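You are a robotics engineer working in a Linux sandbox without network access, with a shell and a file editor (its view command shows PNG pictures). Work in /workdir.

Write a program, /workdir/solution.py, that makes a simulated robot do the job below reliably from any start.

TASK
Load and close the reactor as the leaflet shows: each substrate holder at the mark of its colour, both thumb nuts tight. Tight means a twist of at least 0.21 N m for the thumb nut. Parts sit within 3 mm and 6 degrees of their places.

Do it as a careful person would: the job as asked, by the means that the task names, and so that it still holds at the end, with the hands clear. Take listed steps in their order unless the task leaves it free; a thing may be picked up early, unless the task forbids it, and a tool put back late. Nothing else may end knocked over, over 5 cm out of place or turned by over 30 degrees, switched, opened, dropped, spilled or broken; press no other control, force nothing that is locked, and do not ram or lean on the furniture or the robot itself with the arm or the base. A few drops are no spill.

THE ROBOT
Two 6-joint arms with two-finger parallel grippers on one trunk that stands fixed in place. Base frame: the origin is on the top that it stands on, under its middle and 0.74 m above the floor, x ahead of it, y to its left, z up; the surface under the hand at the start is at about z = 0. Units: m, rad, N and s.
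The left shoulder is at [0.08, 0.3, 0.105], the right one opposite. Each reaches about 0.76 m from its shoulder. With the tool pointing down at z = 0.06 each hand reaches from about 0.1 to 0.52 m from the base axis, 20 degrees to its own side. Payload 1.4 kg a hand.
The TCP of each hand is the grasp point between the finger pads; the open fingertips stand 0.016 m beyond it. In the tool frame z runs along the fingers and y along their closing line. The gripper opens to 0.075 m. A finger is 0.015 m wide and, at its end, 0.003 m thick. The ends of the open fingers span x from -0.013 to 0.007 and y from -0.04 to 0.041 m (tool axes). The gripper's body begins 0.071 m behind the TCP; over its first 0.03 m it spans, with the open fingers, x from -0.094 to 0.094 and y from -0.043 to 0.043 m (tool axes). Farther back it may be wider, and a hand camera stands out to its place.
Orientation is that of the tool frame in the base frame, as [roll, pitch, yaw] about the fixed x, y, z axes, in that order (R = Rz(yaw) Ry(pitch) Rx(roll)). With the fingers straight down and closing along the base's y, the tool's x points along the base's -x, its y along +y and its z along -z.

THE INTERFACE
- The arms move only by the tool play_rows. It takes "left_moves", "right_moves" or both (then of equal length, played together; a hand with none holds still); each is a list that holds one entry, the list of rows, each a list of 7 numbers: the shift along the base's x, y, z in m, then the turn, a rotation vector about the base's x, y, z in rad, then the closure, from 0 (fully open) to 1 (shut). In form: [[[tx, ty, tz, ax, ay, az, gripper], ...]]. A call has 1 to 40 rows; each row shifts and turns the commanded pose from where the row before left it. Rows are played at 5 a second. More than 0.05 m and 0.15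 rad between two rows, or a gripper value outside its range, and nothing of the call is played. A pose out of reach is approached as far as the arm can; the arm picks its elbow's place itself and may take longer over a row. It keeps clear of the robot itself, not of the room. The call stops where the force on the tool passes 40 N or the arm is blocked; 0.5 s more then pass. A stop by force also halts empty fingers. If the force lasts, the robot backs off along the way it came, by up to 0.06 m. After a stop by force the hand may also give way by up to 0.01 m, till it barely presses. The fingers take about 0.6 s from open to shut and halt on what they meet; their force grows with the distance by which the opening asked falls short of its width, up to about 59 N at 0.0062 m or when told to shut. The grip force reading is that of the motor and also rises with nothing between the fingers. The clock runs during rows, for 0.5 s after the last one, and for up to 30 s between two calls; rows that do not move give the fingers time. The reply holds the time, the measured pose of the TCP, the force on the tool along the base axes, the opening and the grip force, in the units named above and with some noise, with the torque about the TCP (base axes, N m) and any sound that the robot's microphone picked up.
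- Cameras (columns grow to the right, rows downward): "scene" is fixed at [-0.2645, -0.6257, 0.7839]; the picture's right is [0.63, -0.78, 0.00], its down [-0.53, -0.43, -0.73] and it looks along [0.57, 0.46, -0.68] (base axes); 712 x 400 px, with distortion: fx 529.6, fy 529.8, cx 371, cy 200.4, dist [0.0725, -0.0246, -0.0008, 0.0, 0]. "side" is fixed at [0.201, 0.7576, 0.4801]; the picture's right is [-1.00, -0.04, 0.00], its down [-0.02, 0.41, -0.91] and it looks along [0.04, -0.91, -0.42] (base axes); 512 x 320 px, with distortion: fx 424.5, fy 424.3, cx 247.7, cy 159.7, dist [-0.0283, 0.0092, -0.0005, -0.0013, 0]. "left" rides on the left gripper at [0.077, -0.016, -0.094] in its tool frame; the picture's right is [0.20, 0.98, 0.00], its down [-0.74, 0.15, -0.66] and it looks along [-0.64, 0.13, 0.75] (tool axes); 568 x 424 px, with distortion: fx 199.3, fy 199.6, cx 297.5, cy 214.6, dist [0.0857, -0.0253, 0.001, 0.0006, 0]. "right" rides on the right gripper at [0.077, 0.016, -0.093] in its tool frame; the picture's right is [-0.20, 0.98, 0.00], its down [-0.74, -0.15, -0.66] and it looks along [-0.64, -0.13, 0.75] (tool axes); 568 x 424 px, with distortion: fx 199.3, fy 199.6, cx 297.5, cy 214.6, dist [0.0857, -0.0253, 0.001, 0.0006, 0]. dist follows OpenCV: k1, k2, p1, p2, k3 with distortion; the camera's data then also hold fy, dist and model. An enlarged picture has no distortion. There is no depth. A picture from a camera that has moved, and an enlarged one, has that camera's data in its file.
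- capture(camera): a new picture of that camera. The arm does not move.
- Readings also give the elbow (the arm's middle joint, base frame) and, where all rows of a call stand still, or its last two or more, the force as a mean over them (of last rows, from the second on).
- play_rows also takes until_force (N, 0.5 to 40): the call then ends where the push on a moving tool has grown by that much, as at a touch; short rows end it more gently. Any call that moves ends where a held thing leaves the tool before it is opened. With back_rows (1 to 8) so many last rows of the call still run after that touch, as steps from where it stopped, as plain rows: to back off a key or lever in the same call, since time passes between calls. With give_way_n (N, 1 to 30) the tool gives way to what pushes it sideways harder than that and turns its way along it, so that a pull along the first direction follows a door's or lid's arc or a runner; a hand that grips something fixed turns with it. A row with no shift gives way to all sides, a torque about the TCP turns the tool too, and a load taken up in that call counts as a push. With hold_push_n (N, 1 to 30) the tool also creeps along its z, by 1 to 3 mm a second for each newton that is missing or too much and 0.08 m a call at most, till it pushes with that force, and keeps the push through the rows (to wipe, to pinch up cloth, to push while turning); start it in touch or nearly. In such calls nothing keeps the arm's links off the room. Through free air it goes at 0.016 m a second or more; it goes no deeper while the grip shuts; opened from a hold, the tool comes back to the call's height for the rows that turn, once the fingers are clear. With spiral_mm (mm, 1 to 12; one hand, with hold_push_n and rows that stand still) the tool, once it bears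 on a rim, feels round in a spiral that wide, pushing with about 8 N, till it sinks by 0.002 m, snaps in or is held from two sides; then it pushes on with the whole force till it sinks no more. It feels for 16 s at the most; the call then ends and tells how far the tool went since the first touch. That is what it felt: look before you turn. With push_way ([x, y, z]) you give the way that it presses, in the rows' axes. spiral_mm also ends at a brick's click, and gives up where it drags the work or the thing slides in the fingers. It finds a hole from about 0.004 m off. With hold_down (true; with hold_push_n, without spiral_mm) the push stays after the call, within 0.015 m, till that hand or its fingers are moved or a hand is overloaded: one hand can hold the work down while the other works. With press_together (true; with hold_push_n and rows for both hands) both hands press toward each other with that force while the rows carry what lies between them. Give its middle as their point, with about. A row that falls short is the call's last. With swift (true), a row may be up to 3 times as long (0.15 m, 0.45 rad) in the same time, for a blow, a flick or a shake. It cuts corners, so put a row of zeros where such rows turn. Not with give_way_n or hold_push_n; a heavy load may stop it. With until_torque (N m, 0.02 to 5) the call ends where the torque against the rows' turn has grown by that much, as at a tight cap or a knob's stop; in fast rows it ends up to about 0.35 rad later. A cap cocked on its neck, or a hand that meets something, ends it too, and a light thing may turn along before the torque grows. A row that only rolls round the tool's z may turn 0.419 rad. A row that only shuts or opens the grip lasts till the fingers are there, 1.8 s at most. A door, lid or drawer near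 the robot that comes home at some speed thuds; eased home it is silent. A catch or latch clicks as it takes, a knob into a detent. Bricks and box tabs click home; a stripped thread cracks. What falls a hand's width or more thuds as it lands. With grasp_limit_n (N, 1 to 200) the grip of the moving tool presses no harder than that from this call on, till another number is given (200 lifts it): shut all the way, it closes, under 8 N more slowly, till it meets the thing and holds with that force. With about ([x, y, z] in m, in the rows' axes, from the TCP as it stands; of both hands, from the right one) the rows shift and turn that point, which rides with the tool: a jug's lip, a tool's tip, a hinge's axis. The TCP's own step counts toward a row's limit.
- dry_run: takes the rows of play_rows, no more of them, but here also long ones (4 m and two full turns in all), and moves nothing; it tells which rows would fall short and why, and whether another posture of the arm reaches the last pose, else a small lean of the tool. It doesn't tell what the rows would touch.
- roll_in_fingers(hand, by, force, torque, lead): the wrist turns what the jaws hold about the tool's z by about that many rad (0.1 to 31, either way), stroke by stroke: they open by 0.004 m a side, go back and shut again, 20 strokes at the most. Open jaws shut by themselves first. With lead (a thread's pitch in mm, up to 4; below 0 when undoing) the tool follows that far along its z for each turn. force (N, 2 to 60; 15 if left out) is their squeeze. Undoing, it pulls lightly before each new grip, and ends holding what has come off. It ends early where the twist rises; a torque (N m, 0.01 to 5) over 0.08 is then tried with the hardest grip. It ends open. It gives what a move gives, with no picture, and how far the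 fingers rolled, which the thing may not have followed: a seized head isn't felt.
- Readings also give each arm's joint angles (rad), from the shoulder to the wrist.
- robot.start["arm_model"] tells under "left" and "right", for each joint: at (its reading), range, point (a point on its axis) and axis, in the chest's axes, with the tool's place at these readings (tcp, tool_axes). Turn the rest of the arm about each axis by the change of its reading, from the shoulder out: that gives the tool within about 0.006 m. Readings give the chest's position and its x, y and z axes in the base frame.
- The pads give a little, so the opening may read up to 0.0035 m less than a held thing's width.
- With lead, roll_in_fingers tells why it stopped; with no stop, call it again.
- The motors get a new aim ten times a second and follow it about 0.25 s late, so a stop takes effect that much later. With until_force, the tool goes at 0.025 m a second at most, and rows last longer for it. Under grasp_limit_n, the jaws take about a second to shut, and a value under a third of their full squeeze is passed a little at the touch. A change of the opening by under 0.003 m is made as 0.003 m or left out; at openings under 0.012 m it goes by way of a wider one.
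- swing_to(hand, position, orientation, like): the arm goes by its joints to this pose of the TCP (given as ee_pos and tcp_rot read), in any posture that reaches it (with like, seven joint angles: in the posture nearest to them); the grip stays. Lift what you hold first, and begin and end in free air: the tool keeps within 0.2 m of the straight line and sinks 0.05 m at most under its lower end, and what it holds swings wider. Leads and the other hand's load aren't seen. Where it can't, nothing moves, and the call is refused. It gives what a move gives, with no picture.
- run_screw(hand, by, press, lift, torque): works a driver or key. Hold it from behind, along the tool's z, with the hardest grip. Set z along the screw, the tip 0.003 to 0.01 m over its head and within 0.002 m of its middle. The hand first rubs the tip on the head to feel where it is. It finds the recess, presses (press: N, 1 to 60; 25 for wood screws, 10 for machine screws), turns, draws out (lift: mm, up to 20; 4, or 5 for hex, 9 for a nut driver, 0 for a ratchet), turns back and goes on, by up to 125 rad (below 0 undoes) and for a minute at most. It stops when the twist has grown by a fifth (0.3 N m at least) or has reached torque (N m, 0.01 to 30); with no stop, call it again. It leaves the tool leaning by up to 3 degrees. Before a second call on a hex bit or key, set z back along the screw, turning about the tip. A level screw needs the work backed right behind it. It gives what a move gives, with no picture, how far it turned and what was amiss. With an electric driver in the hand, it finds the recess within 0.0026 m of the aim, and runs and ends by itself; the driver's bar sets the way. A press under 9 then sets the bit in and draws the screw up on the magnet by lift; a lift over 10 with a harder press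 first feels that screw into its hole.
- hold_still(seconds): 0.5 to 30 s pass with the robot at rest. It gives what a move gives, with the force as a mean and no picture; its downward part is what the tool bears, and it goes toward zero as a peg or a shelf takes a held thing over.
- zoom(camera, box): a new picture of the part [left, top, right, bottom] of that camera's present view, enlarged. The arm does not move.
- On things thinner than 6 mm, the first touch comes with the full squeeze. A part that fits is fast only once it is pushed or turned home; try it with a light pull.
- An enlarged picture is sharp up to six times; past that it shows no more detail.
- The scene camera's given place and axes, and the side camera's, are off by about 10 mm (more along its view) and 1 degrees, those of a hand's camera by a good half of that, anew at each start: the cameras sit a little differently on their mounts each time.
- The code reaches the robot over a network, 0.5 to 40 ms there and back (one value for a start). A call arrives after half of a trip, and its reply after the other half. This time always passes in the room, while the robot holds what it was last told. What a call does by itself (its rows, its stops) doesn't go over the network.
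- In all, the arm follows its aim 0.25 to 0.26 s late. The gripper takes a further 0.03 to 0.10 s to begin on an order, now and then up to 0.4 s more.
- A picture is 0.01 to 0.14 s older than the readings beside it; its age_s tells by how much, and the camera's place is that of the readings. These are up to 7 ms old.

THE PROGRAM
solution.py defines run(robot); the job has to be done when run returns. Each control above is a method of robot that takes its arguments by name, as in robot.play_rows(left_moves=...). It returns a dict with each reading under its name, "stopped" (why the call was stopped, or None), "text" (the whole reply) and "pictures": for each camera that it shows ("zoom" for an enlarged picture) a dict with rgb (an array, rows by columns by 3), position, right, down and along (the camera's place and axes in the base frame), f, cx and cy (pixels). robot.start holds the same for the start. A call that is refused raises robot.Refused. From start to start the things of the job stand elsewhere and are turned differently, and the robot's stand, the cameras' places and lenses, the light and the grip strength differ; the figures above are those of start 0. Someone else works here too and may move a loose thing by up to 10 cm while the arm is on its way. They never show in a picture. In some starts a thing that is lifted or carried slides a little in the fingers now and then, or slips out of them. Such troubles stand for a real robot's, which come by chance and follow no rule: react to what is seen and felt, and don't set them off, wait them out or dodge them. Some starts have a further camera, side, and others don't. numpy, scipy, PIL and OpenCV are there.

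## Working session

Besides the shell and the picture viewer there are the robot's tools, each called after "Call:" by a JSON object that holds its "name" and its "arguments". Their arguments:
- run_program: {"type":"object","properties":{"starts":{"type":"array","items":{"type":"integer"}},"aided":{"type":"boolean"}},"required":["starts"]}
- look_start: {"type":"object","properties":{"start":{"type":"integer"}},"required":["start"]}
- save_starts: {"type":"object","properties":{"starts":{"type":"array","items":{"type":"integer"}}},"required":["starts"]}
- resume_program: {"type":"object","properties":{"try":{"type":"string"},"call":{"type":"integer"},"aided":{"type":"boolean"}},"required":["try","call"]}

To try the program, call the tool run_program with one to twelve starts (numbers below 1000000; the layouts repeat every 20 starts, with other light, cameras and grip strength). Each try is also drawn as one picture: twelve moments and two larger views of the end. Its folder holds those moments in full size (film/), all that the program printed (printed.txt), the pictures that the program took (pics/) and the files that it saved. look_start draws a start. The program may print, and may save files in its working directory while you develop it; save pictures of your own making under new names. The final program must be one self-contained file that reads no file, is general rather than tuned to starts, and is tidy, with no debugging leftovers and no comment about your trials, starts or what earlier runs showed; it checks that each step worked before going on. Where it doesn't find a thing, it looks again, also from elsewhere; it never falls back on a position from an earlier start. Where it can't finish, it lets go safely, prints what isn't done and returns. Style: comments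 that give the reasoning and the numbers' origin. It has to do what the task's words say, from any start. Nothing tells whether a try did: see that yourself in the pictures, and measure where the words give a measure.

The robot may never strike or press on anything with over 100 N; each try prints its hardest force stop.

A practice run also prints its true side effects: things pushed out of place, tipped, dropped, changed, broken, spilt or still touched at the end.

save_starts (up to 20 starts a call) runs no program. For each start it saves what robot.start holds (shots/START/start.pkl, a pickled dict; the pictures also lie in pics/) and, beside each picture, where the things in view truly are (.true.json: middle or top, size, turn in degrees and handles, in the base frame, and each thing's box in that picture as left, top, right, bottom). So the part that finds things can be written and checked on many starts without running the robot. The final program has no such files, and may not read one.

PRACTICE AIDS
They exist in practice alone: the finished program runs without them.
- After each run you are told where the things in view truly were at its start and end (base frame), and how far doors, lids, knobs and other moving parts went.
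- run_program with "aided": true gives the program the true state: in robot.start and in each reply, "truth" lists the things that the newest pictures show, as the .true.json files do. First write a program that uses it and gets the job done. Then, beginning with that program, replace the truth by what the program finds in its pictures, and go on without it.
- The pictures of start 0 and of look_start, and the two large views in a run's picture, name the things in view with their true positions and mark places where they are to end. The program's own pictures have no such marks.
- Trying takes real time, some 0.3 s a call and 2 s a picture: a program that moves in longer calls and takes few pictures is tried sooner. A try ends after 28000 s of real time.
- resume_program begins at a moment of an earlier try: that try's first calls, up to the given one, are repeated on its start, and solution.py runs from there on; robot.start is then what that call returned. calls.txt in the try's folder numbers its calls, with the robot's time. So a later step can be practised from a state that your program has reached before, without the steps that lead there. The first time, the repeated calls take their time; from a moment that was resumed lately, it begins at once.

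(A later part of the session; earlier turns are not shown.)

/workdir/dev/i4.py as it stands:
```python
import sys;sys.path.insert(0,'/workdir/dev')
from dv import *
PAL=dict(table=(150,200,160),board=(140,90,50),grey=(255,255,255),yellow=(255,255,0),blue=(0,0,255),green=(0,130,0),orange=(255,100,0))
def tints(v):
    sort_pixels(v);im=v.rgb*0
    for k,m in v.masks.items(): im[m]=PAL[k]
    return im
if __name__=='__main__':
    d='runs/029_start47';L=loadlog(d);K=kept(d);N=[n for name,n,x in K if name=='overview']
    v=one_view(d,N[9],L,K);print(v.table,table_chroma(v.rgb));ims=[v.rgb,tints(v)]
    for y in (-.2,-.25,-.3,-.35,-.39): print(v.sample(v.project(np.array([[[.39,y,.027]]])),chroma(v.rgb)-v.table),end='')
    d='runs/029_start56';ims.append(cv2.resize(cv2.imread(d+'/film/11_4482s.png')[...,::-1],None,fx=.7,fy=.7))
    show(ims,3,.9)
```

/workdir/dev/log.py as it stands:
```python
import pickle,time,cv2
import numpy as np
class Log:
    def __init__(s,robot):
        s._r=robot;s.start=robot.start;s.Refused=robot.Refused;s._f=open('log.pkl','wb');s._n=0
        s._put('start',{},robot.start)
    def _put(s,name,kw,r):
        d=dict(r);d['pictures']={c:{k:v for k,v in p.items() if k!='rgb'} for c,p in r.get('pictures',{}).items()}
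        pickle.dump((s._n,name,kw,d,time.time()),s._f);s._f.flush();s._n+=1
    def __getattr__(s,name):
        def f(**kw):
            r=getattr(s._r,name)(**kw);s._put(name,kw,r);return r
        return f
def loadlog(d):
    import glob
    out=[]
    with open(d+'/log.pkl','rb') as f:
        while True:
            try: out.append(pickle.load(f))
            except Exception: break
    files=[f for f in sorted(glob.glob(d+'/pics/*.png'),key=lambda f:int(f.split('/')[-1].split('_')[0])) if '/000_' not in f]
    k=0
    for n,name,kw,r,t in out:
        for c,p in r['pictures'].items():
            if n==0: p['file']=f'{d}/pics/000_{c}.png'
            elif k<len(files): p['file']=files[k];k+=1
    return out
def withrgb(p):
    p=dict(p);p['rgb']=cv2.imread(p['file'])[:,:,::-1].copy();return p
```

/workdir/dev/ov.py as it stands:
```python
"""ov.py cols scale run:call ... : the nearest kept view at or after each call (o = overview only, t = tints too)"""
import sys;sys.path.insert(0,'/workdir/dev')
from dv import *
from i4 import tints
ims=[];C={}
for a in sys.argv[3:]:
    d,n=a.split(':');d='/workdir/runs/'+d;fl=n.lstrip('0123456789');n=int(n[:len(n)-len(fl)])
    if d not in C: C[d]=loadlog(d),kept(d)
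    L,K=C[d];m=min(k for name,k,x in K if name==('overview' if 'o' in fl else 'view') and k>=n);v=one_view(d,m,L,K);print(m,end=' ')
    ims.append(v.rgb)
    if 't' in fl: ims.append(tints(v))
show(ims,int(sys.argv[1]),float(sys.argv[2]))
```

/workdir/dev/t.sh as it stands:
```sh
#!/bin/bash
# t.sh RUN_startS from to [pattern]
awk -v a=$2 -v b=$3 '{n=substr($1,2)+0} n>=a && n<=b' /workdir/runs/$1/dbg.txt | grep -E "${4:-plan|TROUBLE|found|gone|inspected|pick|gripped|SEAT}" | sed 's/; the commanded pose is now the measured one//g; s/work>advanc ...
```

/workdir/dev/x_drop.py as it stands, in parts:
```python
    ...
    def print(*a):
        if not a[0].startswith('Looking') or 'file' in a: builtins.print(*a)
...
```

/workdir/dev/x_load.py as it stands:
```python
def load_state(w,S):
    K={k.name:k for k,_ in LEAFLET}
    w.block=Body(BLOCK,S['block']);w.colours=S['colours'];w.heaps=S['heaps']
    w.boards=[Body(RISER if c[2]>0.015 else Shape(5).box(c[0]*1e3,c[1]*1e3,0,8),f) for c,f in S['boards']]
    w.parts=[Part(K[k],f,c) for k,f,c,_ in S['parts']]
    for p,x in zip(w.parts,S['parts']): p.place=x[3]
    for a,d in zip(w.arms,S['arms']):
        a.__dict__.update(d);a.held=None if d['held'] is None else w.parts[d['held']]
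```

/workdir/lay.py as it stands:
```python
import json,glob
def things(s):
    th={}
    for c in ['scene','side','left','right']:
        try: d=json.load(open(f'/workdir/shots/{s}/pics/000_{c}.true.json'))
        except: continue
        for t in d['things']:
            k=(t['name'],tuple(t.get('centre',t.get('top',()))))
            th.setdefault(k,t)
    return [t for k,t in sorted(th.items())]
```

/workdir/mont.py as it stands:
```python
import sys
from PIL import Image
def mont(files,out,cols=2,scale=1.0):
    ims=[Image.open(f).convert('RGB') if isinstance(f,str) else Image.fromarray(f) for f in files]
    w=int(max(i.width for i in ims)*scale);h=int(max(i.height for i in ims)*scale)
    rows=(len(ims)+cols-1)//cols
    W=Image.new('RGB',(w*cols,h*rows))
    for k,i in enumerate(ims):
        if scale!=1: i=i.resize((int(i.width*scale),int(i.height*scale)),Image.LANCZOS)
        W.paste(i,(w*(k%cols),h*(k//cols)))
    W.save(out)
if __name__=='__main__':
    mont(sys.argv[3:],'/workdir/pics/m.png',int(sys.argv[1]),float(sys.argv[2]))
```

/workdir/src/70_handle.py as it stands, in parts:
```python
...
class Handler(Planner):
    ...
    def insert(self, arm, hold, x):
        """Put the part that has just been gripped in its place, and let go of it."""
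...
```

```bash
cd /workdir; sed -n 888,1010p runs/035_start158/dbg.txt | cut -c1-200
```

```text
[750 1210s]   steer 3 left [ 5.14 -0.57 -2.61  1.1   2.75  0.39] [0.88 0.4  0.79] trim [  6.  -3. -11.  10.   4.   3.] F [0.9 0.4 1.2] [-0.04  0.07 -0.05]
[751 1212s]   fingers 0 0.029
[751 1212s] gripped 0.029 [-0.19 -0.14 -0.61  2.11 -0.87 -1.88]
[751 1212s]  miss [149.65 383.13 106.58   8.9    1.83   0.  ] []
[752 1214s]   steer 5 left [ -5.49   6.99 -12.4    3.18   0.01  -4.54] [ 2.08 -1.32  1.84] trim [  6.   2. -20.  12.   4.   3.] F [-1.9 -0.5 -1.7] [-0.01 -0.05  0.  ]
[754 1222s]   steer 4 left [ -3.05  -9.85  20.6  -12.37  -8.65  -5.08] [-0.74 -0.94 -1.18] trim [ -3.  -2. -14.   2.  -4.  -5.] F [ 0.3  0.8 -0.6] [-0.03  0.01 -0.03]
[756 1222s] bearings right 0.8396 [-0.29  0.86  1.17  2.22  3.36 -2.68]
[756 1222s] grip 0.7842 [   0.63   -0.3     6.35   -1.26 -118.94   -6.31]
[757 1226s]   steer 5 left [-0.2   0.28  0.06 -2.33 -2.08 -0.18] [0.24 0.57 0.01] trim [ -3.  -2. -14.   1.  -4.  -5.] F [-0.9 -1.8 -2.4] [ 0.02  0.   -0.01]
[758 1228s]   waiting [  0.83  28.95 -83.85  98.44   4.99  -1.24]
[759 1229s]   waiting [  0.83  28.95 -76.85  98.44   4.99  -1.24]
[760 1230s]   waiting [  0.83  26.95 -76.85  98.44   4.99  -1.24]
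[762 1233s]   steer 5 left [-0.85 -5.31  1.95 19.18  0.76  2.2 ] [-3.47 -3.92  1.16] trim [ -3.  10. -49.  20.  -4.  -5.] F [-2.1 -3.6 -3.7] [ 0.07 -0.03  0.03]
[764 1233s] bearings right 0.8801 [ 1.67  3.03  2.89  2.82  0.33 -0.82]
[764 1233s] grip 0.8385 [-0.01 -0.03  0.04 -1.56 -2.47 -3.94]
[767 1238s] bearings left 0.6516 [ -0.34  -0.99   0.67  -4.21 -10.43  -7.97]
[769 1238s] bearings right 0.8602 [ 0.26 -0.05  0.17 -0.57  0.04 -0.41]
[769 1238s] grip 0.8251 [ 0.2   0.01 -0.22 -0.78  3.88 -7.8 ]
[770 1238s] watch 0.6837 [-0.85 -0.94  0.97 -0.32  0.15  0.02] from [-0.77  0.61  0.18] 0.3144
[770 1238s]  miss [ -0.76  -0.45 -10.75  -6.59  12.11   0.  ] []
[771 1241s]   steer 3 left [  0.81 -15.84  19.88 -12.15   5.17   0.02] [-0.27 -0.93  2.07] trim [ -3.  -1. -35.  12.  -0.  -5.] F [4.1 4.8 2.1] [-0.06  0.04 -0.02]
[773 1241s] bearings right 0.8555 [-1.51 -1.62  0.58 -0.8   4.58 -1.9 ]
[773 1241s] grip 0.8308 [ 0.17  0.03 -0.22 -2.07  2.21 -7.35]
[774 1241s] watch 0.7121 [-0.37 -0.48  0.3  -0.05  0.13 -0.06] from [-0.77  0.61  0.21] 0.3145
[774 1241s]  miss [-0.07 -1.61 -4.09 -5.94  3.94  0.  ] []
[774 1241s] NUDGE [-0.17 -1.71  0.    0.37 -2.66  0.  ]
[775 1243s]   steer 6 left [ 0.    0.    8.   -4.3  -1.39  2.  ] [-0.34  0.1  -2.01] trim [ -3.  -1. -35.   9.  -1.  -5.] F [2.8 2.2 1.1] [ 0.01  0.03 -0.01]
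[775 1243s]  miss [-0.38  0.11 -5.92 -0.1   8.36  0.  ] []
[775 1243s]  miss [-0.38  0.11 -5.92 -0.1   8.36  0.  ] []
[775 1243s] DIP 0
[776 1245s]   steer 4 left [  2.   -3.8  18.  -10.    3.   -2. ] [-0.58 -0.08 -2.8 ] trim [ -3.  -1. -35.   9.  -1.  -5.] F [-4.7 -5.2 -5.9] [ 0.2  -0.17  0.01]
[778 1245s] bearings right 0.8365 [ 0.22 -1.09 -0.49 -2.76  3.66 -1.38]
[778 1245s] grip 0.7991 [  1.05  -0.01   0.38  -0.26 -21.36 -11.05]
[779 1245s] watch 0.7289 [-0.1  -0.06  0.03  0.06  0.24 -0.02] from [-0.76  0.61  0.22] 0.3163
[779 1245s]  miss [-0.03 -0.52  0.93 -8.99 10.71 -0.  ] []
[780 1249s]   steer 12 left [-0.21  0.1   3.83 -0.81  6.97  5.31] [ 0.52 -0.94 -1.  ] trim [ -3.  -1. -35.   9.  -1.  -5.] F [-10.9 -11.2  -2.8] [ 0.68 -0.73 -0.03]
[781 1251s] REPLY play_rows stopped in row 5 (right hand): the arm was blocked; the commanded pose is now the measured one ['stops so far: 1', 'stopped in row 5 (right hand): the arm was blocked; the 
[781 1251s] RESET right
[782 1252s] REPLY swing_to None ['stops so far: 1']
[782 1252s]   reset done [  0.   5. -12.   5.   0.   0.]
[782 1252s] TROUBLE the right arm stopped: stopped in row 5 (right hand): the arm was blocked; the commanded pose is now the measured one work>advance>move_part>insert>dip_in>start_thread>centre_on_ti
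[783 1253s] REPLY play_rows None ['stops so far: 1']
[783 1253s]   steer 2 left [ 4. -5.  0. -2.  5. -2.] [-0.04 -0.17  1.49] trim [ 1.  9. -4. -1.  3.  6.] F [-0.9 -1.4 -0.8] [-0.04 -0.03  0.01]
[784 1255s] REPLY play_rows None ['stops so far: 1']
[784 1255s]   steer 2 left [ 0. -5.  9. -4.  0.  0.] [-0.39 -0.38  0.  ] trim [0. 0. 0. 0. 0. 0.] F [1.  1.5 2.7] [ 0.02 -0.07  0.03]
[784 1255s]  miss [-0.91 -0.66  0.02 -1.94  2.89  0.  ] []
[785 1257s] REPLY play_rows None ['stops so far: 1']
[785 1257s]   steer 5 left [ -1.73 -39.   -45.34 150.99  -9.56  15.97] [-24.71 -22.14  22.8 ] trim [  0. -27. -32.  50.   0.   0.] F [ -2.4  -4.3 -14.3] [ 0.51 -0.57  0.08]
[785 1257s] RESET right
[786 1258s] REPLY swing_to None ['stops so far: 1']
[786 1258s]   reset done [  2. -11. -17.   2.  -1.   7.]
[787 1262s] REPLY play_rows None ['stops so far: 1']
[787 1262s]   waiting [  69.52  149.45   39.9  -267.62 -138.18    5.48]
[788 1263s] REPLY play_rows None ['stops so far: 1']
[788 1263s]   waiting [  69.52  149.45   38.9  -267.62 -139.18    5.48]
[789 1264s] REPLY play_rows None ['stops so far: 1']
[789 1264s]   waiting [  69.52  149.45   38.9  -267.62 -139.18    5.48]
[790 1265s] REPLY play_rows None ['stops so far: 1']
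[791 1265s] grip 0.3752 [-0.42 -0.6   0.86 -2.86 36.3   3.31]
[792 1270s] REPLY play_rows stopped in row 21 (right hand): the force on the tool passed its limit at 44 N (the readings are from after the stop); the commanded pose is now the measured one ['stops so
[792 1270s] RESET right
[793 1271s] REPLY swing_to None ['stops so far: 2, the hardest at 44 N']
[793 1271s]   reset done [ 2.  0.  5. -3. -1. -1.]
[793 1271s] TROUBLE the right arm stopped: stopped in row 21 (right hand): the force on the tool passed its limit at 44 N (the readings are from after the stop); the commanded pose is now the measured
[794 1273s] REPLY play_rows None ['stops so far: 2, the hardest at 44 N']
[794 1273s]   steer 2 left [ 2. -6.  2. -2.  0.  0.] [-0.59 -0.18  0.99] trim [ 1.  9. -4. -1.  3.  6.] F [-0.7  1.6 -1.2] [-0.01 -0.01  0.  ]
[795 1274s] REPLY play_rows None ['stops so far: 2, the hardest at 44 N']
[795 1274s]   steer 2 left [ 2.  2. -2.  1.  1.  0.] [-0.43  0.75 -0.33] trim [0. 0. 0. 0. 0. 0.] F [ 0.1 -0.6 -0.9] [0.11 0.07 0.04]
[795 1274s]  miss [-33.26 -21.23   1.99  19.83 279.17  -0.  ] []
[796 1277s] REPLY play_rows None ['stops so far: 2, the hardest at 44 N']
[796 1277s]   steer 5 left [  3.1  -39.7  -32.03  16.75  13.05  -4.91] [-0.06 -1.35 28.07] trim [  0. -28. -22.  12.   0.   0.] F [ -2.4  -4.7 -11.7] [ 0.27 -0.02  0.  ]
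[797 1280s] REPLY play_rows stopped in row 9 (right hand): the arm was blocked; the commanded pose is now the measured one ['stops so far: 3, the hardest at 44 N', 'stopped in row 9 (right hand): the 
[797 1280s] RESET right
[798 1280s] REPLY swing_to None ['stops so far: 3, the hardest at 44 N']
[798 1280s]   reset done [ 2.  0.  0. -1.  1. -2.]
[798 1280s] TROUBLE the right arm stopped: stopped in row 9 (right hand): the arm was blocked; the commanded pose is now the measured one work>recover>free_hands>put_aside>set_down>go_to_first>follow>
[799 1282s] REPLY play_rows None ['stops so far: 3, the hardest at 44 N']
[799 1282s]   steer 2 left [0. 0. 0. 0. 0. 0.] [0. 0. 0.] trim [ 1.  9. -4. -1.  3.  6.] F [-0.5 -0.4  0.4] [0.01 0.   0.01]
[800 1283s] REPLY play_rows None ['stops so far: 3, the hardest at 44 N']
[800 1283s]   steer 2 left [0. 0. 0. 0. 2. 0.] [ 0.22 -0.24  0.06] trim [0. 0. 0. 0. 0. 0.] F [-0.2 -0.2  1.4] [ 0.14  0.16 -0.01]
[800 1283s]  miss [-32.53 -21.76   2.55  26.59 250.34   0.  ] []
[801 1286s] REPLY play_rows None ['stops so far: 3, the hardest at 44 N']
[801 1286s]   steer 5 left [  3.09 -33.25  20.75 -14.49   9.04  -1.92] [-1.13 -1.31 10.68] trim [  0. -23.  15. -10.   0.   0.] F [4.  4.7 1.6] [0.   0.02 0.01]
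[802 1288s] REPLY play_rows None ['stops so far: 3, the hardest at 44 N']
[803 1288s] grip 0.3381 [ 0.18 -0.08 -0.06 -1.22 33.99 -0.41]
[804 1292s] REPLY play_rows None ['stops so far: 3, the hardest at 44 N']
[804 1292s]   steer 7 left [  3.1   -2.99  11.3  -12.23   1.45   0.84] [-1.19  0.92 -1.14] trim [  2. -12.  -1. -10.   1.   1.] F [ 0.   0.6 -0.8] [-0.03  0.03  0.02]
[805 1294s] REPLY play_rows None ['stops so far: 3, the hardest at 44 N']
[805 1294s]   steer 5 left [ 1.04  3.3   5.94 -2.16  1.41  0.8 ] [-1.11 -0.79 -3.63] trim [  2. -12.  -1. -10.   1.   1.] F [1.4 2.1 0.1] [-0.03  0.02  0.  ]
[806 1295s] REPLY play_rows None ['stops so far: 3, the hardest at 44 N']
[806 1295s]   steer 2 left [2. 0. 0. 1. 0. 0.] [-1.01  0.5  -0.1 ] trim [  2. -12.  -1. -10.   1.   1.] F [ 0.4  1.4 -0.3] [-0.02 -0.01  0.01]
[807 1297s] REPLY play_rows None ['stops so far: 3, the hardest at 44 N']
[807 1297s]   fingers 0.047 0.0473
[808 1299s] REPLY play_rows None ['stops so far: 3, the hardest at 44 N']
[808 1299s]   steer 5 left [ 0.1   8.9  -0.97  6.07  0.06  2.08] [-0.98 -1.01 -5.05] trim [ 2. -5. -1. -6.  1.  1.] F [ 0.1 -0.9 -0.3] [ 0.04  0.   -0.01]
[809 1303s] REPLY play_rows None ['stops so far: 3, the hardest at 44 N']
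[810 1306s] REPLY play_rows None ['stops so far: 3, the hardest at 44 N']
[811 1306s] block share 0.6713
[812 1306s] block share 0.6297
[813 1312s] REPLY play_rows None ['stops so far: 3, the hardest at 44 N']
[814 1315s] REPLY play_rows None ['stops so far: 3, the hardest at 44 N']
[815 1315s]   drop -1.722 [0.33 0.04 0.  ]
[815 1315s] inspected thumb nut [406.85 138.89  16.53] [ 0. -0.  1.] 1
[815 1315s] plan thumb nut left cost 3.249 end 0 lean -25 None
[816 1319s] REPLY play_rows None ['stops so far: 3, the hardest at 44 N']
[818 1319s] pick thumb nut 0.9687 [ 3.65  0.93 -0.28  1.28 -0.57 -1.07]
[819 1321s] REPLY play_rows None ['stops so far: 3, the hardest at 44 N']
[819 1321s]   steer 7 left [-0.59  5.2  -0.44  3.43  2.53 -0.29] [-0.6   1.02 -2.  ] trim [ 5.  1. -4.  1.  4.  7.] F [ 3.  -0.8  0.6] [ 0.06  0.05 -0.04]
[820 1321s] pick thumb nut 0.983 [ 1.19 -0.68  0.76 -1.02 -1.58  4.37]
[821 1323s] REPLY play_rows None ['stops so far: 3, the hardest at 44 N']
[821 1323s]   steer 4 left [-0.88 -1.7   6.34 -4.19  0.44  0.44] [-0.7   0.77 -0.99] trim [ 5. -0.  1. -2.  4.  7.] F [1.1 0.3 0.4] [ 0.04 -0.02 -0.01]
[822 1325s] REPLY play_rows None ['stops so far: 3, the hardest at 44 N']
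[822 1325s]   fingers 0 0.0288
[822 1325s] gripped 0.0288 [ 1.28  0.49  0.5  -0.84  0.43 -1.22]
[822 1325s]  miss [  16.15 -102.13  107.49   -1.27   -0.54    0.  ] []
[823 1327s] REPLY play_rows None ['stops so far: 3, the hardest at 44 N']
[823 1327s]   steer 7 left [-0.29 -4.84 -8.33 -3.84 -2.12  1.74] [ 3.03 -1.78  4.57] trim [ 5. -4. -5. -4.  4.  7.] F [ 0.  -0.5 -2.4] [-0.01  0.01 -0.02]
[824 1331s] REPLY play_rows None ['stops so far: 3, the hardest at 44 N']
[825 1333s] REPLY play_rows None ['stops so far: 3, the hardest at 44 N']
[825 1333s]   steer 5 left [  2.84 -11.16  17.03   2.83   2.66  -0.32] [-3.84  1.88 -0.33] trim [ 1. -1. -6. -1.  2.  9.] F [ 2.7 -2.7  0.6] [0.07 0.   0.03]
[827 1333s] bearings left 0.7797 [-0.23  2.07  1.36  3.15  4.76 -6.92]
[827 1333s] grip 0.8341 [ 1.05  0.2  -0.19 -5.61 -4.68  3.88]
[828 1340s] REPLY play_rows None ['stops so far: 3, the hardest at 44 N']
```

```bash
cd /workdir; sed -n 822,885p runs/035_start156/dbg.txt | cut -c1-170
```

```text
[660 1166s]  miss [  0.84  -1.51  -6.84 -15.07  13.22  -5.83] []
[660 1166s] NUDGE [ 0.57 -1.74  0.   -2.57 -1.85 -5.83]
[661 1169s]   steer 6 left [ 1.   -1.    0.    1.17  0.25 -0.  ] [-0.48  0.04  0.35] trim [-2. -2. -1.  9. -5. -5.] F [-3.4 -2.1 -5.6] [ 0.   -0.02 -0.05]
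[661 1169s]  miss [-0.26  0.29 -6.33 -5.98 17.36  0.92] []
[661 1169s]  miss [-0.26  0.29 -6.33 -5.98 17.36  0.92] []
[661 1169s] DIP 0
[662 1171s]   steer 4 left [ 0.    4.19 -4.   -2.    2.    1.  ] [ 1.33  0.69 -0.63] trim [-2. -2. -1.  9. -5. -5.] F [-0.4 -0.8 -4.5] [ 0.02 -0.03 -0.01]
[663 1171s] grip 0.9286 [ 0.02  0.01 -0.02  0.16 -0.84 -0.5 ]
[664 1171s] watch 0.9134 [ 0.54  0.97  0.42  3.75 -3.43  1.87] from [0.04 0.97 0.24] 0.316
[664 1171s]  miss [  0.14  -0.01   6.12  14.77 -10.39  -1.79] []
[664 1171s] PUSH 0
[665 1173s]   steer 4 left [-1.6  -1.74 11.19 -9.82  3.37  2.81] [ 0.66 -0.91 -2.25] trim [-2. -2. -1.  9. -5. -5.] F [ 0.8  0.9 -3. ] [0.02 0.05 0.08]
[666 1173s] grip 0.9171 [ 0.24  0.    0.13  0.18 -0.95  0.04]
[667 1173s] watch 0.8919 [-0.38 -0.13 -0.35 -3.64  6.39  1.65] from [0.04 0.96 0.27] 0.3185
[667 1173s]  miss [ 1.46 -0.83 18.38  1.83 -7.96 -6.18] []
[667 1173s] PUSH 0
[668 1175s]   steer 3 left [  0.84   8.62  15.09 -14.54   4.2    5.94] [ 0.35 -0.17 -6.91] trim [-2. -2. -1.  9. -5. -5.] F [2.5 0.9 1.8] [-0.01  0.18  0.1 ]
[669 1175s] grip 0.8987 [ 0.04 -0.02  0.02  0.22  8.36 -0.22]
[670 1175s] watch 0.8738 [ 0.25 -0.44  0.8   0.35 -1.15  0.4 ] from [0.04 0.96 0.27] 0.3186
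[670 1175s]  miss [ 1.53 -0.7  18.3  -9.65 -2.88 -6.19] []
[670 1175s] PUSH 3
[671 1180s]   steer 17 left [ 2.55  6.36  9.02 -9.79  6.94  9.  ] [ 0.39  0.26 -4.67] trim [-2. -2. -1.  9. -5. -5.] F [ 0.4 -0.8  1.4] [0.   0.18 0.09]
[672 1180s] grip 0.8497 [-0.86 -0.   -0.58 -0.35 50.04 -1.57]
[673 1180s] watch 0.8962 [ -0.01   0.49  -0.06   5.97 -11.73  -3.69] from [0.04 0.96 0.28] 0.3189
[673 1180s]  miss [  1.25  -1.01  20.74 -19.89 -38.14  -5.45] []
[674 1181s]   steer 2 left [2. 2. 2. 0. 2. 1.] [-0.62  0.01 -1.25] trim [-2. -2. -1.  9. -5. -5.] F [ 0.1  0.5 -3.5] [0.03 0.04 0.01]
[675 1181s] grip 0.9197 [-0.15 -0.03 -0.05 -0.12  1.03  0.55]
[676 1181s] watch 0.8921 [-0.44  0.36 -1.2  -2.27  2.14 -4.2 ] from [0.04 0.96 0.28] 0.3185
[677 1183s]   fingers 0.041 0.0408
[678 1186s]   steer 6 left [ 0.5  -1.17 -4.27 -6.65  2.8   4.51] [2.01 1.51 1.29] trim [-2. -3. -4.  4. -5. -5.] F [2.7 1.7 1.2] [-0.08  0.01 -0.04]
[680 1186s] bearings left 0.7488 [-0.01  0.14 -0.02  1.38 -0.08  1.81]
[680 1186s] SEAT clamp bar 0.5 inf [ 56.04  -6.04 -15.03   0.99  -2.77  52.9 ]
[684 1196s] bearings left 0.6397 [ -1.05   0.62   0.34 -12.21   2.21  -2.06]
[684 1196s] SEAT clamp bar 0.5 inf [ 56.04  -6.04 -15.03   0.99  -2.77  52.9 ]
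[687 1201s] bearings left 0.7103 [-2.69  0.79  0.16  5.39  6.26 -0.42]
[687 1201s] SEAT clamp bar 0.5099 5.7 [-0.02 -0.02  5.7   5.02 -0.46 21.22]
[687 1201s] TROUBLE the clamp bar is not in its place work>advance>move_part>check_place
[688 1203s]   steer 2 left [-2.  0. -7.  0.  0. -5.] [1.24 0.7  1.95] trim [-4. -1. -6. 16.  2. -6.] F [-1.3  0.5 -1.1] [-0.01 -0.03  0.01]
[689 1205s]   steer 2 left [ 6.  9. -7.  0.  4.  0.] [ 1.84 -0.87  0.26] trim [-7.  5. -4.  1. -3. -3.] F [-0.2  0.7 -0.4] [0.04 0.03 0.01]
[692 1212s] block share 0.8021
[693 1212s] block share 0.8095
[695 1212s] bearings right 0.8134 [ 0.    0.    1.11 -0.84  7.5   0.8 ]
[695 1212s] SEAT clamp bar 0.5 inf [ 4.72 -1.38  5.7   5.02 -0.45 16.62]
[698 1219s] bearings right 0.6405 [ 3.68 -1.83  1.16 -5.09  0.3  -0.84]
[698 1219s] SEAT clamp bar 0.5 inf [ 4.72 -1.38  5.7   5.02 -0.45 16.62]
[701 1224s] bearings right 0.7487 [-0.76 -0.04  1.2   1.26  8.08  0.79]
[701 1224s] SEAT clamp bar 0.5 inf [ 4.72 -1.38  5.7   5.02 -0.45 16.62]
[701 1224s] TROUBLE the clamp bar is not in its place work>recover>check_place
[702 1227s]   steer 2 left [-5.  2. -3. -2. -3. -1.] [0.53 1.11 0.52] trim [-0.  3.  2. -0.  3. -3.] F [-0.3  0.3  0.6] [-0.01 -0.01 -0.03]
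[703 1228s]   steer 2 left [ 0.  0.  2. -2.  0. -2.] [-0.24  0.02 -0.47] trim [-4. -2. -9. 14. -3. -7.] F [-0.4 -0.5 -0.1] [ 0.01 -0.04  0.03]
[705 1231s] bar lines 7 [0.53 0.49 0.41 0.39 0.38 0.35]
[706 1231s] bar lines 9 [0.56 0.48 0.37 0.37 0.36 0.36]
[706 1231s] confirm clamp bar [326.88 -48.28  94.  ] (0.917098445595855, False, np.False_)
[706 1231s] found clamp bar [330.85 -48.44  98.67] [ 0.03 -0.11  0.99] 0.9171 []
[712 1248s] bar lines 16 [0.42 0.42 0.42 0.42 0.41 0.4 ]
[712 1248s]   drop -19.63 [ 6.7  -2.85  0.  ]
[712 1248s] inspected clamp bar [331.02 -48.26 100.08] [ 0.03 -0.13  0.99] 0.918
[712 1248s] plan clamp bar right cost 0.7319 end 0 lean -5 None
[715 1252s] pick clamp bar 0.9255 [-1.35 -2.06 -0.63 -0.12  0.34  2.31]
[716 1255s]   steer 6 left [-1.75  5.33 -0.33 -2.9   0.52  1.44] [ 1.26  0.06 -1.78] trim [-2. -5.  1.  4. -0. -1.] F [ 0.8  1.7 -1.8] [0.01 0.01 0.01]
[717 1255s] pick clamp bar 0.9219 [-1.23 -0.27  0.61 -0.2  -1.46  0.81]
[718 1257s]   steer 5 left [ 3.64 -4.41  1.23 -3.25  2.26 -4.12] [-0.36  0.79  1.09] trim [ 0. -5.  2.  2. -0. -4.] F [-1.6 -1.1 -1.2] [ 0.   -0.06 -0.04]
[719 1259s]   fingers 0 0.0338
[719 1259s] gripped 0.0338 [ 0.55  0.47 -1.11 -2.27 -3.71 -7.05]
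```

```bash
cd /workdir; python - <<'E'
import sys; sys.path.insert(0,'dev')
from dv import *
L=loadlog('runs/035_start158')
np.set_printoptions(precision=3,suppress=True,linewidth=200)
print(L[0][3]['arm_model']['right']['range'] if isinstance(L[0],tuple) else type(L[0]))
for i in list(range(752,763))+[771,775,776,780,781,782,785,787]+list(range(988,996)):
    n,name,kw,r,_=L[i]
    if name!='zoom': print(n,name,np.array(r['right_joint angles'])[[0,1,3,4,5,6]],np.array(r['right_ee_pos']),r['right_contact_force'],r['right_moment'],[x for x in r['text'].split('\n') if 'reach' in x or 'short' in x][:1])
E
python dev/ov.py 3 0.6 035_start158:755 035_start158:763 035_start158:766 035_start158:770 035_start158:779 035_start158:791
```

```text
[[-2.58309, 3.01942], [-1.53589, 2.05949], [0.0, 0.0], [0.03491, 3.05433], [-1.53589, 1.53589], [0.03491, 3.10669], [-2.05949, 2.05949]]
752 play_rows [-0.103 -0.278  2.29   1.026  2.018  1.573] [ 0.276 -0.354  0.067] [-1.9, -0.5, -1.7] [-0.01, -0.05, 0.0] []
753 play_rows [ 0.784  0.532  0.986  1.07   1.497 -0.25 ] [0.403 0.044 0.178] [-3.5, -3.9, -4.0] [0.0, -0.05, -0.04] []
754 play_rows [ 0.782  0.546  1.007  1.042  1.492 -0.258] [0.407 0.046 0.167] [0.3, 0.8, -0.6] [-0.03, 0.01, -0.03] []
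757 play_rows [ 0.782  0.602  0.792  1.203  1.494 -0.258] [0.406 0.045 0.197] [-0.9, -1.8, -2.4] [0.02, 0.0, -0.01] []
758 play_rows [ 0.785  0.761  0.569  1.321  1.501 -0.257] [0.414 0.055 0.18 ] [-3.8, -3.9, -4.0] [0.19, -0.13, 0.03] []
759 play_rows [ 0.785  0.761  0.562  1.321  1.501 -0.257] [0.415 0.055 0.182] [-3.7, -3.7, -5.2] [0.21, -0.13, -0.01] []
760 play_rows [ 0.785  0.763  0.562  1.321  1.501 -0.257] [0.415 0.055 0.182] [-4.2, -3.8, -5.0] [0.21, -0.2, 0.01] []
761 play_rows [ 0.785  0.763  0.56   1.321  1.501 -0.257] [0.415 0.056 0.183] [-3.9, -4.2, -5.3] [0.24, -0.18, 0.04] []
762 play_rows [ 0.791  0.738  0.654  1.302  1.513 -0.258] [0.409 0.05  0.167] [-2.1, -3.6, -3.7] [0.07, -0.03, 0.03] []
771 play_rows [ 0.789  0.73   0.696  1.276  1.504 -0.258] [0.408 0.05  0.161] [4.1, 4.8, 2.1] [-0.06, 0.04, -0.02] []
775 play_rows [ 0.789  0.73   0.688  1.285  1.511 -0.26 ] [0.408 0.049 0.163] [2.8, 2.2, 1.1] [0.01, 0.03, -0.01] []
776 play_rows [ 0.787  0.756  0.67   1.295  1.508 -0.258] [0.409 0.05  0.155] [-4.7, -5.2, -5.9] [0.2, -0.17, 0.01] []
780 play_rows [0.798 0.792 0.604 1.342 1.658 0.248] [0.408 0.051 0.154] [-10.9, -11.2, -2.8] [0.68, -0.73, -0.03] []
781 play_rows [0.796 0.796 0.59  1.347 1.658 0.239] [0.409 0.051 0.156] [3.8, 4.0, 5.7] [0.1, -0.06, -0.05] []
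782 swing_to [0.796 0.791 0.602 1.342 1.658 0.239] [0.409 0.05  0.155] [-3.4, -3.6, -3.0] [0.12, -0.17, 0.02] []
785 play_rows [0.798 0.86  0.466 1.29  1.669 0.223] [0.432 0.073 0.166] [-2.4, -4.3, -14.3] [0.51, -0.57, 0.08] []
787 play_rows [ 0.831  0.695  0.845  1.014  1.641 -0.162] [0.43  0.077 0.152] [-3.6, -17.8, 24.2] [-0.03, 0.72, -0.01] []
989 play_rows [ 0.949  0.024  1.784  1.175  1.758 -1.742] [ 0.307 -0.081  0.144] [0.4, 5.1, 1.6] [-0.41, 0.24, -0.97] []
993 play_rows [ 0.951  0.024  1.784  1.175  1.758 -1.812] [ 0.309 -0.077  0.145] [0.6, 0.7, 0.2] [0.05, 0.0, 0.0] []
994 play_rows [ 0.944 -0.035  1.834  1.161  1.756 -2.046] [ 0.306 -0.078  0.149] [1.2, 1.4, 1.2] [-0.03, 0.0, -0.04] ['right hand out of reach, approached as far as the arm can: row 3 (row 3: joint 6 at its end (1 is at the shoulder); short by 0.001 m and 0.07 rad)']
995 swing_to [ 0.946 -0.033  1.834  1.161  1.754 -2.042] [ 0.305 -0.078  0.148] [-1.1, -1.4, -1.6] [0.03, -0.03, 0.04] []
755 763 766 770 779 791 
```

View /workdir/pics/m.png

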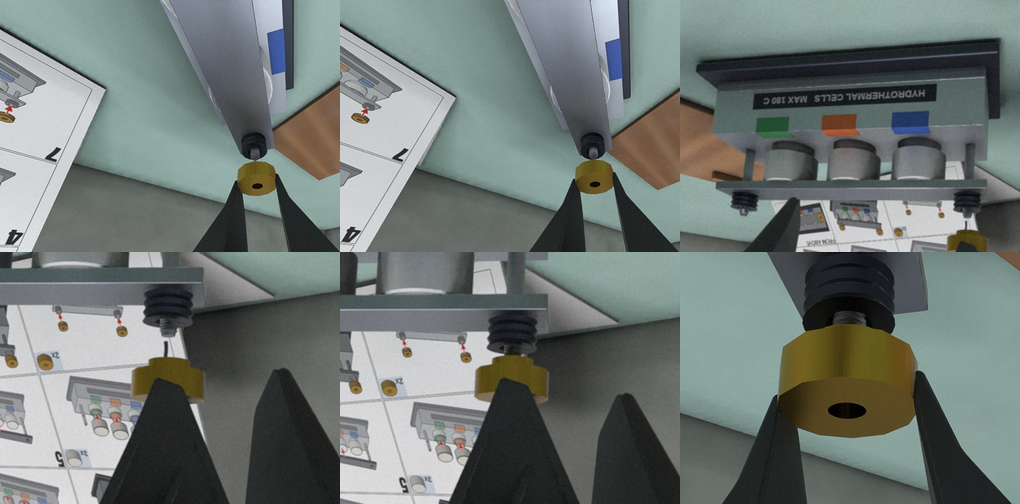

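```bash
cd /workdir; sed -n 1290,1362p runs/035_start158/dbg.txt | grep -v "REPLY play_rows None" | cut -c1-185 | tail -42; python dev/ov.py 3 0.6 035_start156:670 035_start156:676 035_start156:679 035_start156:683 035_start156:686 035_start156:712
```

```text
[968 1626s] NUDGE [ -1.78  -0.69   0.   -22.8   10.03  -0.  ]
[969 1628s]   steer 6 left [-2.    0.    0.   -4.36 -4.51 -2.  ] [ 0.58  0.87 -0.15] trim [ 5. -4. -3. -2.  4.  5.] F [ 1.4  0.8 -0.9] [-0.02 -0.05  0.02]
[969 1628s]  miss [  0.74   1.16  -4.23 -26.22  13.03   0.  ] []
[969 1628s] NUDGE [  0.58   0.99   0.   -15.07   2.81   0.  ]
[970 1631s]   steer 6 left [-2.    0.   -2.   -0.31  0.71 -4.  ] [ 0.93 -0.04  0.55] trim [ 5. -4. -3. -3.  4.  5.] F [-0.1 -0.8 -1.9] [0.01 0.01 0.02]
[970 1631s]  miss [  1.13   0.16  -3.68 -29.16  12.91   0.  ] []
[970 1631s] NUDGE [  1.     0.02   0.   -19.46   4.05   0.  ]
[971 1633s]   steer 6 left [ 2.    0.   -1.   -1.67  4.86  0.  ] [0.65 0.37 0.51] trim [ 5. -4. -3. -4.  8.  5.] F [-0.3  0.2 -0.5] [-0.01 -0.01  0.  ]
[971 1633s]  miss [  0.89   0.5   -3.37 -29.77  12.19  -0.  ] []
[971 1633s]  miss [  0.89   0.5   -3.37 -29.77  12.19  -0.  ] []
[971 1633s] DIP 0
[972 1635s]   steer 4 left [-2.    9.31  1.    0.   -3.    0.  ] [-0.01 -0.04 -2.98] trim [ 5. -4. -3. -4.  8.  5.] F [-1.8 -0.4  0.6] [ 0.01  0.05 -0.03]
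[974 1635s] bearings right 0.6881 [ 0.63 -0.74  0.21  1.99 -0.78  0.12]
[974 1635s] grip 0.6942 [   2.58    0.11    0.18   -1.05 -128.17    2.73]
[975 1635s] watch 0.8692 [-0.47  0.14  1.08 -0.84 -1.02  0.02] from [-0.59  0.67  0.45] 0.2753
[975 1635s]  miss [  0.53  -0.13  -0.04 -91.78 -97.49   0.  ] []
[976 1639s]   steer 4 left [-0.38 -1.27  6.41 -5.18  5.71 -6.4 ] [ 0.72 -0.67 -0.9 ] trim [ 5. -4. -3. -4.  8.  5.] F [ 1.5 -0.8  2.3] [0.14 0.18 0.01]
[978 1639s] bearings right 0.7316 [-1.17  1.46  0.63  1.88 -7.23  2.08]
[978 1639s] grip 0.7488 [  0.25   0.01   0.08  -1.63 -18.89   9.84]
[979 1639s] watch 0.8279 [-0.17 -0.57 -1.23 -0.18 -0.43  0.01] from [-0.59  0.67  0.45] 0.2772
[979 1639s]  miss [ -0.94   1.04   2.44 -13.83 -25.68  -0.  ] []
[980 1642s]   steer 3 left [ 8.12 -5.23  7.24 -6.74  3.9   1.34] [-1.27  1.25 -0.07] trim [ 5. -4. -3. -4.  8.  5.] F [3.1 0.2 3. ] [0.11 0.27 0.03]
[982 1642s] bearings right 0.7393 [-1.63  0.32 -0.29 13.02 24.38 -1.05]
[982 1642s] grip 0.8496 [  0.02  -0.01   0.01  -1.86 -23.58  19.94]
[983 1642s] watch 0.8574 [0.4  0.57 1.39 0.07 0.06 0.03] from [-0.59  0.67  0.45] 0.275
[983 1642s]  miss [-0.35 -0.49  1.14 -1.26  0.68  0.  ] []
[984 1646s]   steer 12 left [ -27.52  120.72 -140.05   78.58  -17.11  352.24] [ 1.27  0.84 -0.59] trim [ 5. -4. -3. -4.  8.  5.] F [-1.8 -2.4 -0.6] [ 0.32 -0.17  0.04]
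[985 1648s]   steer 2 left [  -1.  114. -117.   71.   -1.  296.] [ 0.96  1.28 -1.55] trim [ 5. -4. -3. -4.  8.  5.] F [1.1 3.9 1.8] [-0.28  0.24 -0.95]
[987 1648s] bearings right 0.789 [ 1.14 -0.3   2.53  0.96  0.01  0.97]
[987 1648s] grip 0.6915 [ 1.01 -0.    0.64 -0.93  9.05  5.86]
[988 1648s] watch 0 [0. 0. 0. 0. 0. 0.] from [-0.59  0.67  0.46] 0.2756
[991 1652s] bearings left 0.7378 [-0.54 -1.57  1.77  0.74  4.64 -5.09]
[992 1652s] watch 0.8552 [ 0.54 -1.    1.02  0.05  0.63  0.01] from [-0.6   0.79  0.13] 0.2821
[992 1652s]  miss [-0.54  0.93  1.75 -7.61 13.95  0.  ] []
[993 1654s]   fingers 0.047 0.0475
[994 1655s] RESET right
[995 1656s] REPLY swing_to None ['stops so far: 3, the hardest at 44 N']
[995 1656s]   reset done [-2.   -2.    0.    0.    2.    2.51]
[995 1656s] TROUBLE the right arm stopped: out of reach work>advance>move_part>insert>let_go>rise>glide>steer>play
[996 1657s]   steer 2 left [ 0.  0. -4.  0. -2.  0.] [ 0.32 -0.73  1.69] trim [ -0.   6.  11. -12.  10.   3.] F [ 0.3  0.5 -0.2] [ 0.    0.01 -0.03]
[997 1659s]   steer 2 left [0. 0. 0. 0. 0. 0.] [0. 0. 0.] trim [0. 0. 0. 0. 0. 0.] F [-0.7  0.3  0.2] [-0.01  0.   -0.01]
[998 1661s]   steer 7 left [ 5.89 -8.28  2.11  1.32 -2.37  2.11] [-2.2   0.48  1.41] trim [ 4. -6.  1.  1. -2.  1.] F [-0.2  0.4  0.1] [-0.04  0.   -0.04]
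670 676 679 683 686 712 
```

View /workdir/pics/m.png

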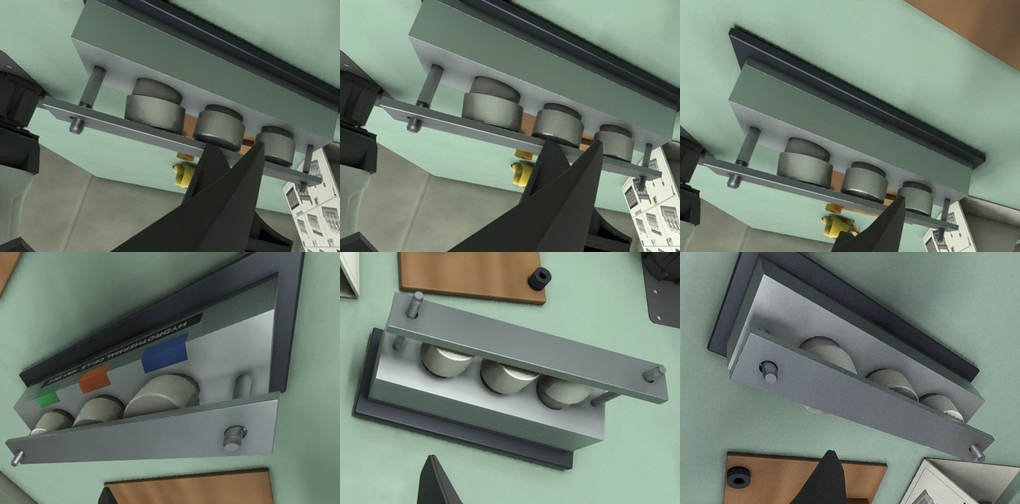

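```bash
cd /workdir; grep -E "^\[98[3-5] " runs/035_start158/dbg.txt | cut -c1-420; python - <<'E'
import sys; sys.path.insert(0,'dev')
from dv import *
L=loadlog('runs/035_start158')
np.set_printoptions(precision=3,suppress=True,linewidth=200)
for i in (980,984,985):
    n,name,kw,r,_=L[i]
    print(n,r['time'],np.array(r['right_joint angles'])[[0,1,3,4,5,6]], len(kw['right_moves'][0]), np.array(kw['right_moves'][0])[:,:6].sum(0))
print(np.array(L[984][2]['right_moves'][0]))
E
W=150 dev/t.sh 035_start156 585 640 | grep -v "bearings\|steer" | tail -42
```

```text
[983 1642s] watch 0.8574 [0.4  0.57 1.39 0.07 0.06 0.03] from [-0.59  0.67  0.45] 0.275
[983 1642s]  miss [-0.35 -0.49  1.14 -1.26  0.68  0.  ] []
[984 1646s] REPLY play_rows None ['stops so far: 3, the hardest at 44 N']
[984 1646s]   steer 12 left [ -27.52  120.72 -140.05   78.58  -17.11  352.24] [ 1.27  0.84 -0.59] trim [ 5. -4. -3. -4.  8.  5.] F [-1.8 -2.4 -0.6] [ 0.32 -0.17  0.04]
[985 1648s] REPLY play_rows None ['stops so far: 3, the hardest at 44 N']
[985 1648s]   steer 2 left [  -1.  114. -117.   71.   -1.  296.] [ 0.96  1.28 -1.55] trim [ 5. -4. -3. -4.  8.  5.] F [1.1 3.9 1.8] [-0.28  0.24 -0.95]
980 1641.8 [ 0.953  0.087  1.723  1.213  1.763 -1.588] 6 [-0.003  0.002  0.001 -0.004 -0.021 -0.008]
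984 1646.2 [ 0.948  0.138  1.667  1.246  1.758 -1.442] 15 [ 0.006  0.001 -0.006  0.027  0.042 -0.53 ]
985 1648.1 [ 0.949  0.024  1.784  1.175  1.759 -1.738] 7 [ 0.001 -0.001  0.012 -0.022 -0.059  0.375]
[[ 0.001 -0.001 -0.001 -0.003  0.011 -0.007  1.   ]
 [ 0.001 -0.001 -0.001 -0.003  0.011 -0.007  1.   ]
 [ 0.     0.    -0.001  0.002  0.007 -0.05   1.   ]
 [ 0.     0.    -0.001  0.003  0.003 -0.048  1.   ]
 [ 0.     0.    -0.001  0.003  0.003 -0.048  1.   ]
 [ 0.     0.    -0.001  0.003  0.003 -0.048  1.   ]
 [ 0.     0.    -0.     0.003  0.003 -0.048  1.   ]
 [ 0.     0.    -0.     0.003  0.003 -0.048  1.   ]
 [ 0.     0.    -0.     0.003  0.003 -0.048  1.   ]
 [ 0.     0.    -0.     0.003  0.003 -0.048  1.   ]
 [ 0.     0.    -0.     0.003  0.003 -0.048  1.   ]
 [ 0.     0.    -0.     0.003  0.003 -0.047  1.   ]
 [ 0.     0.    -0.     0.003  0.003 -0.047  1.   ]
 [ 0.     0.     0.     0.     0.     0.     1.   ]
 [ 0.001  0.     0.003  0.005 -0.014  0.009  1.   ]]
[629 1115s] SEAT lid 0.9123 0.7733 [ 0.43 0.58 0.77 0.99 -2.77 52.9 ]
[632 1122s] inspected clamp bar [ 388.99 -301.58 23.48] [-0. 0. 1.] 0.9297
[632 1122s] plan clamp bar right cost 0.572 end 0 lean -5 None
[635 1128s] pick clamp bar 0.8876 [-0.38 -1.03 -0.71 0. -0.17 5.15]
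[637 1130s] pick clamp bar 0.9012 [-0.59 0.9 -0.05 -0.43 0.09 1.13]
[639 1134s] gripped 0.0338 [-0.38 -0.61 -0.38 0.74 -1.93 1.28]
```

```bash
cd /workdir; awk -F'[][ ]' '$2>=586 && $2<=629' runs/035_start156/dbg.txt | grep -v "bearings" | cut -c1-175 | tail -40; python dev/ov.py 3 0.6 035_start156:622 035_start156:625 035_start156:629
```

```text
[602 1079s] NUDGE [ -0.54  -0.39   0.     2.8  -10.32  -0.  ]
[603 1081s]   steer 6 left [ 2.    2.    0.    4.31 -1.48  1.  ] [-1.62 -0.08 -1.2 ] trim [ -5. -17.  14. -20.   3.  -5.] F [ 2.5 -1.9  1.1] [-0.01  0.05  0.01]
[603 1081s]  miss [ -2.08   0.36 -10.1   22.14   5.82   0.  ] []
[604 1083s]   steer 3 left [ 4.78  1.42 -5.1  13.92  2.08 -0.48] [-2.93  0.29  0.05] trim [ -2. -17.  10. -10.   5.  -5.] F [ 0.   0.3 -0.7] [-0.04 -0.02 -0.04]
[606 1083s] grip 0.8552 [-0.01 -0.02 -0.    0.39  0.74 -0.84]
[606 1083s]  miss [-3.65  0.24 -4.98 17.47 12.56  0.  ] []
[606 1083s] NUDGE [-3.44  0.02  0.    9.68  5.29  0.  ]
[607 1086s]   steer 6 left [ 1.    0.    0.   -2.98  0.8   2.  ] [ 0.16 -0.81  0.16] trim [ -2. -17.  10. -12.   5.  -5.] F [ 0.5 -1.7 -0.2] [0.02 0.01 0.01]
[607 1086s]  miss [ 0.1  -0.66 -4.26 16.86 -4.53 -0.  ] []
[607 1086s] NUDGE [  0.28  -0.85   0.    10.16 -10.78  -0.  ]
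[608 1088s]   steer 6 left [ 0.    0.    0.    2.89 -7.01  3.  ] [-1.43 -0.37 -0.16] trim [ -2. -17.  10. -10.   0.  -5.] F [-1.1  1.  -1.4] [-0.01 -0.02  0.02]
[608 1088s]  miss [-1.82 -0.25 -4.62 17.35  3.84 -0.  ] []
[608 1088s] NUDGE [-1.63 -0.45  0.   10.11 -2.92 -0.  ]
[609 1090s]   steer 6 left [ 0.    0.    0.   -3.05  4.08  2.  ] [ 0.93 -0.13  0.17] trim [ -2. -17.  10. -13.   3.  -5.] F [ 0.9 -1.1  0.1] [ 0.   -0.01  0.03]
[609 1090s]  miss [ 0.91  0.08 -4.27 19.87 -7.83  0.  ] []
[609 1090s] NUDGE [  1.09  -0.11   0.    13.14 -14.12   0.  ]
[610 1093s]   steer 6 left [-1.    0.    5.   -4.12  0.81  2.  ] [ 0.33  0.47 -1.3 ] trim [ -2. -17.  10. -15.   4.  -5.] F [-3.2  2.7 -2.7] [-0.02  0.03 -0.01]
[610 1093s]  miss [ 0.11  0.69 -5.76 20.4  -2.51  0.  ] []
[610 1093s]  miss [ 0.11  0.69 -5.76 20.4  -2.51  0.  ] []
[610 1093s] DIP 1
[611 1095s]   steer 4 left [1.   6.42 2.   0.   3.   1.  ] [-0.35  0.44 -3.61] trim [ -2. -17.  10. -15.   4.  -5.] F [-2.9  3.6 -2.8] [ 0.   -0.03  0.01]
[613 1095s] grip 0.8479 [-0.13  0.01  0.19  0.12 -2.84 -0.36]
[613 1095s]  miss [  0.13   0.26   2.66   5.23 -14.6    0.  ] []
[613 1095s] PUSH 5
[614 1099s]   steer 17 left [ 4.89  8.81 -8.1   5.2   8.54  9.  ] [-0.64 -1.2  -1.94] trim [ -2. -17.  10. -15.   4.  -5.] F [-3.6  3.1  0.9] [ 0.   -0.05 -0.03]
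[616 1099s] grip 0.8116 [ 0.01  0.   -0.    0.08 -0.24 -0.35]
[616 1099s]  miss [-0.56  0.18  3.8  15.33  5.94  0.  ] []
[616 1099s] PUSH 10
[617 1104s]   steer 17 left [-0.53 -1.25  2.82 -5.31  6.82  5.47] [1.29 0.31 0.01] trim [ -2. -17.  10. -15.   4.  -5.] F [-1.8  1.9  6.5] [-0.15 -0.04 -0.02]
[619 1104s] grip 0.8066 [-0.1   0.02  0.2  -0.38 -4.05  0.55]
[619 1104s]  miss [ 0.06  0.04  6.55  3.17 -1.19  0.  ] []
[619 1104s] PUSH 10
[620 1109s]   steer 17 left [ 1.48  1.65  2.85 -3.98  7.35  9.16] [ 0.28 -0.08 -1.44] trim [ -2. -17.  10. -15.   4.  -5.] F [ 2.8 -1.6 11. ] [ 0.06  0.07 -0.02]
[622 1109s] grip 0.8233 [ 0.01  0.01 -0.02 -0.17  0.43  0.18]
[622 1109s]  miss [-0.58 -0.71  6.75 -1.74 -1.96  0.  ] []
[623 1111s]   steer 2 left [ 2.  4.  3.  2. -2.  2.] [-1.82  0.02 -2.91] trim [ -2. -17.  10. -15.   4.  -5.] F [-4.1  2.9 -3.9] [-0.05 -0.05 -0.01]
[625 1111s] grip 0.8575 [ 0.02 -0.   -0.01  0.08 -0.1  -0.2 ]
[626 1112s]   fingers 0.051 0.0508
[627 1115s]   steer 8 left [0.91 0.82 7.7  7.54 1.17 0.08] [-2.25  2.13 -3.12] trim [ -2. -17.  16. -10.   4.  -5.] F [-0.3  0.   0.2] [-0.02  0.    0.01]
[629 1115s] SEAT lid 0.9123 0.7733 [ 0.43  0.58  0.77  0.99 -2.77 52.9 ]
622 625 629 
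```

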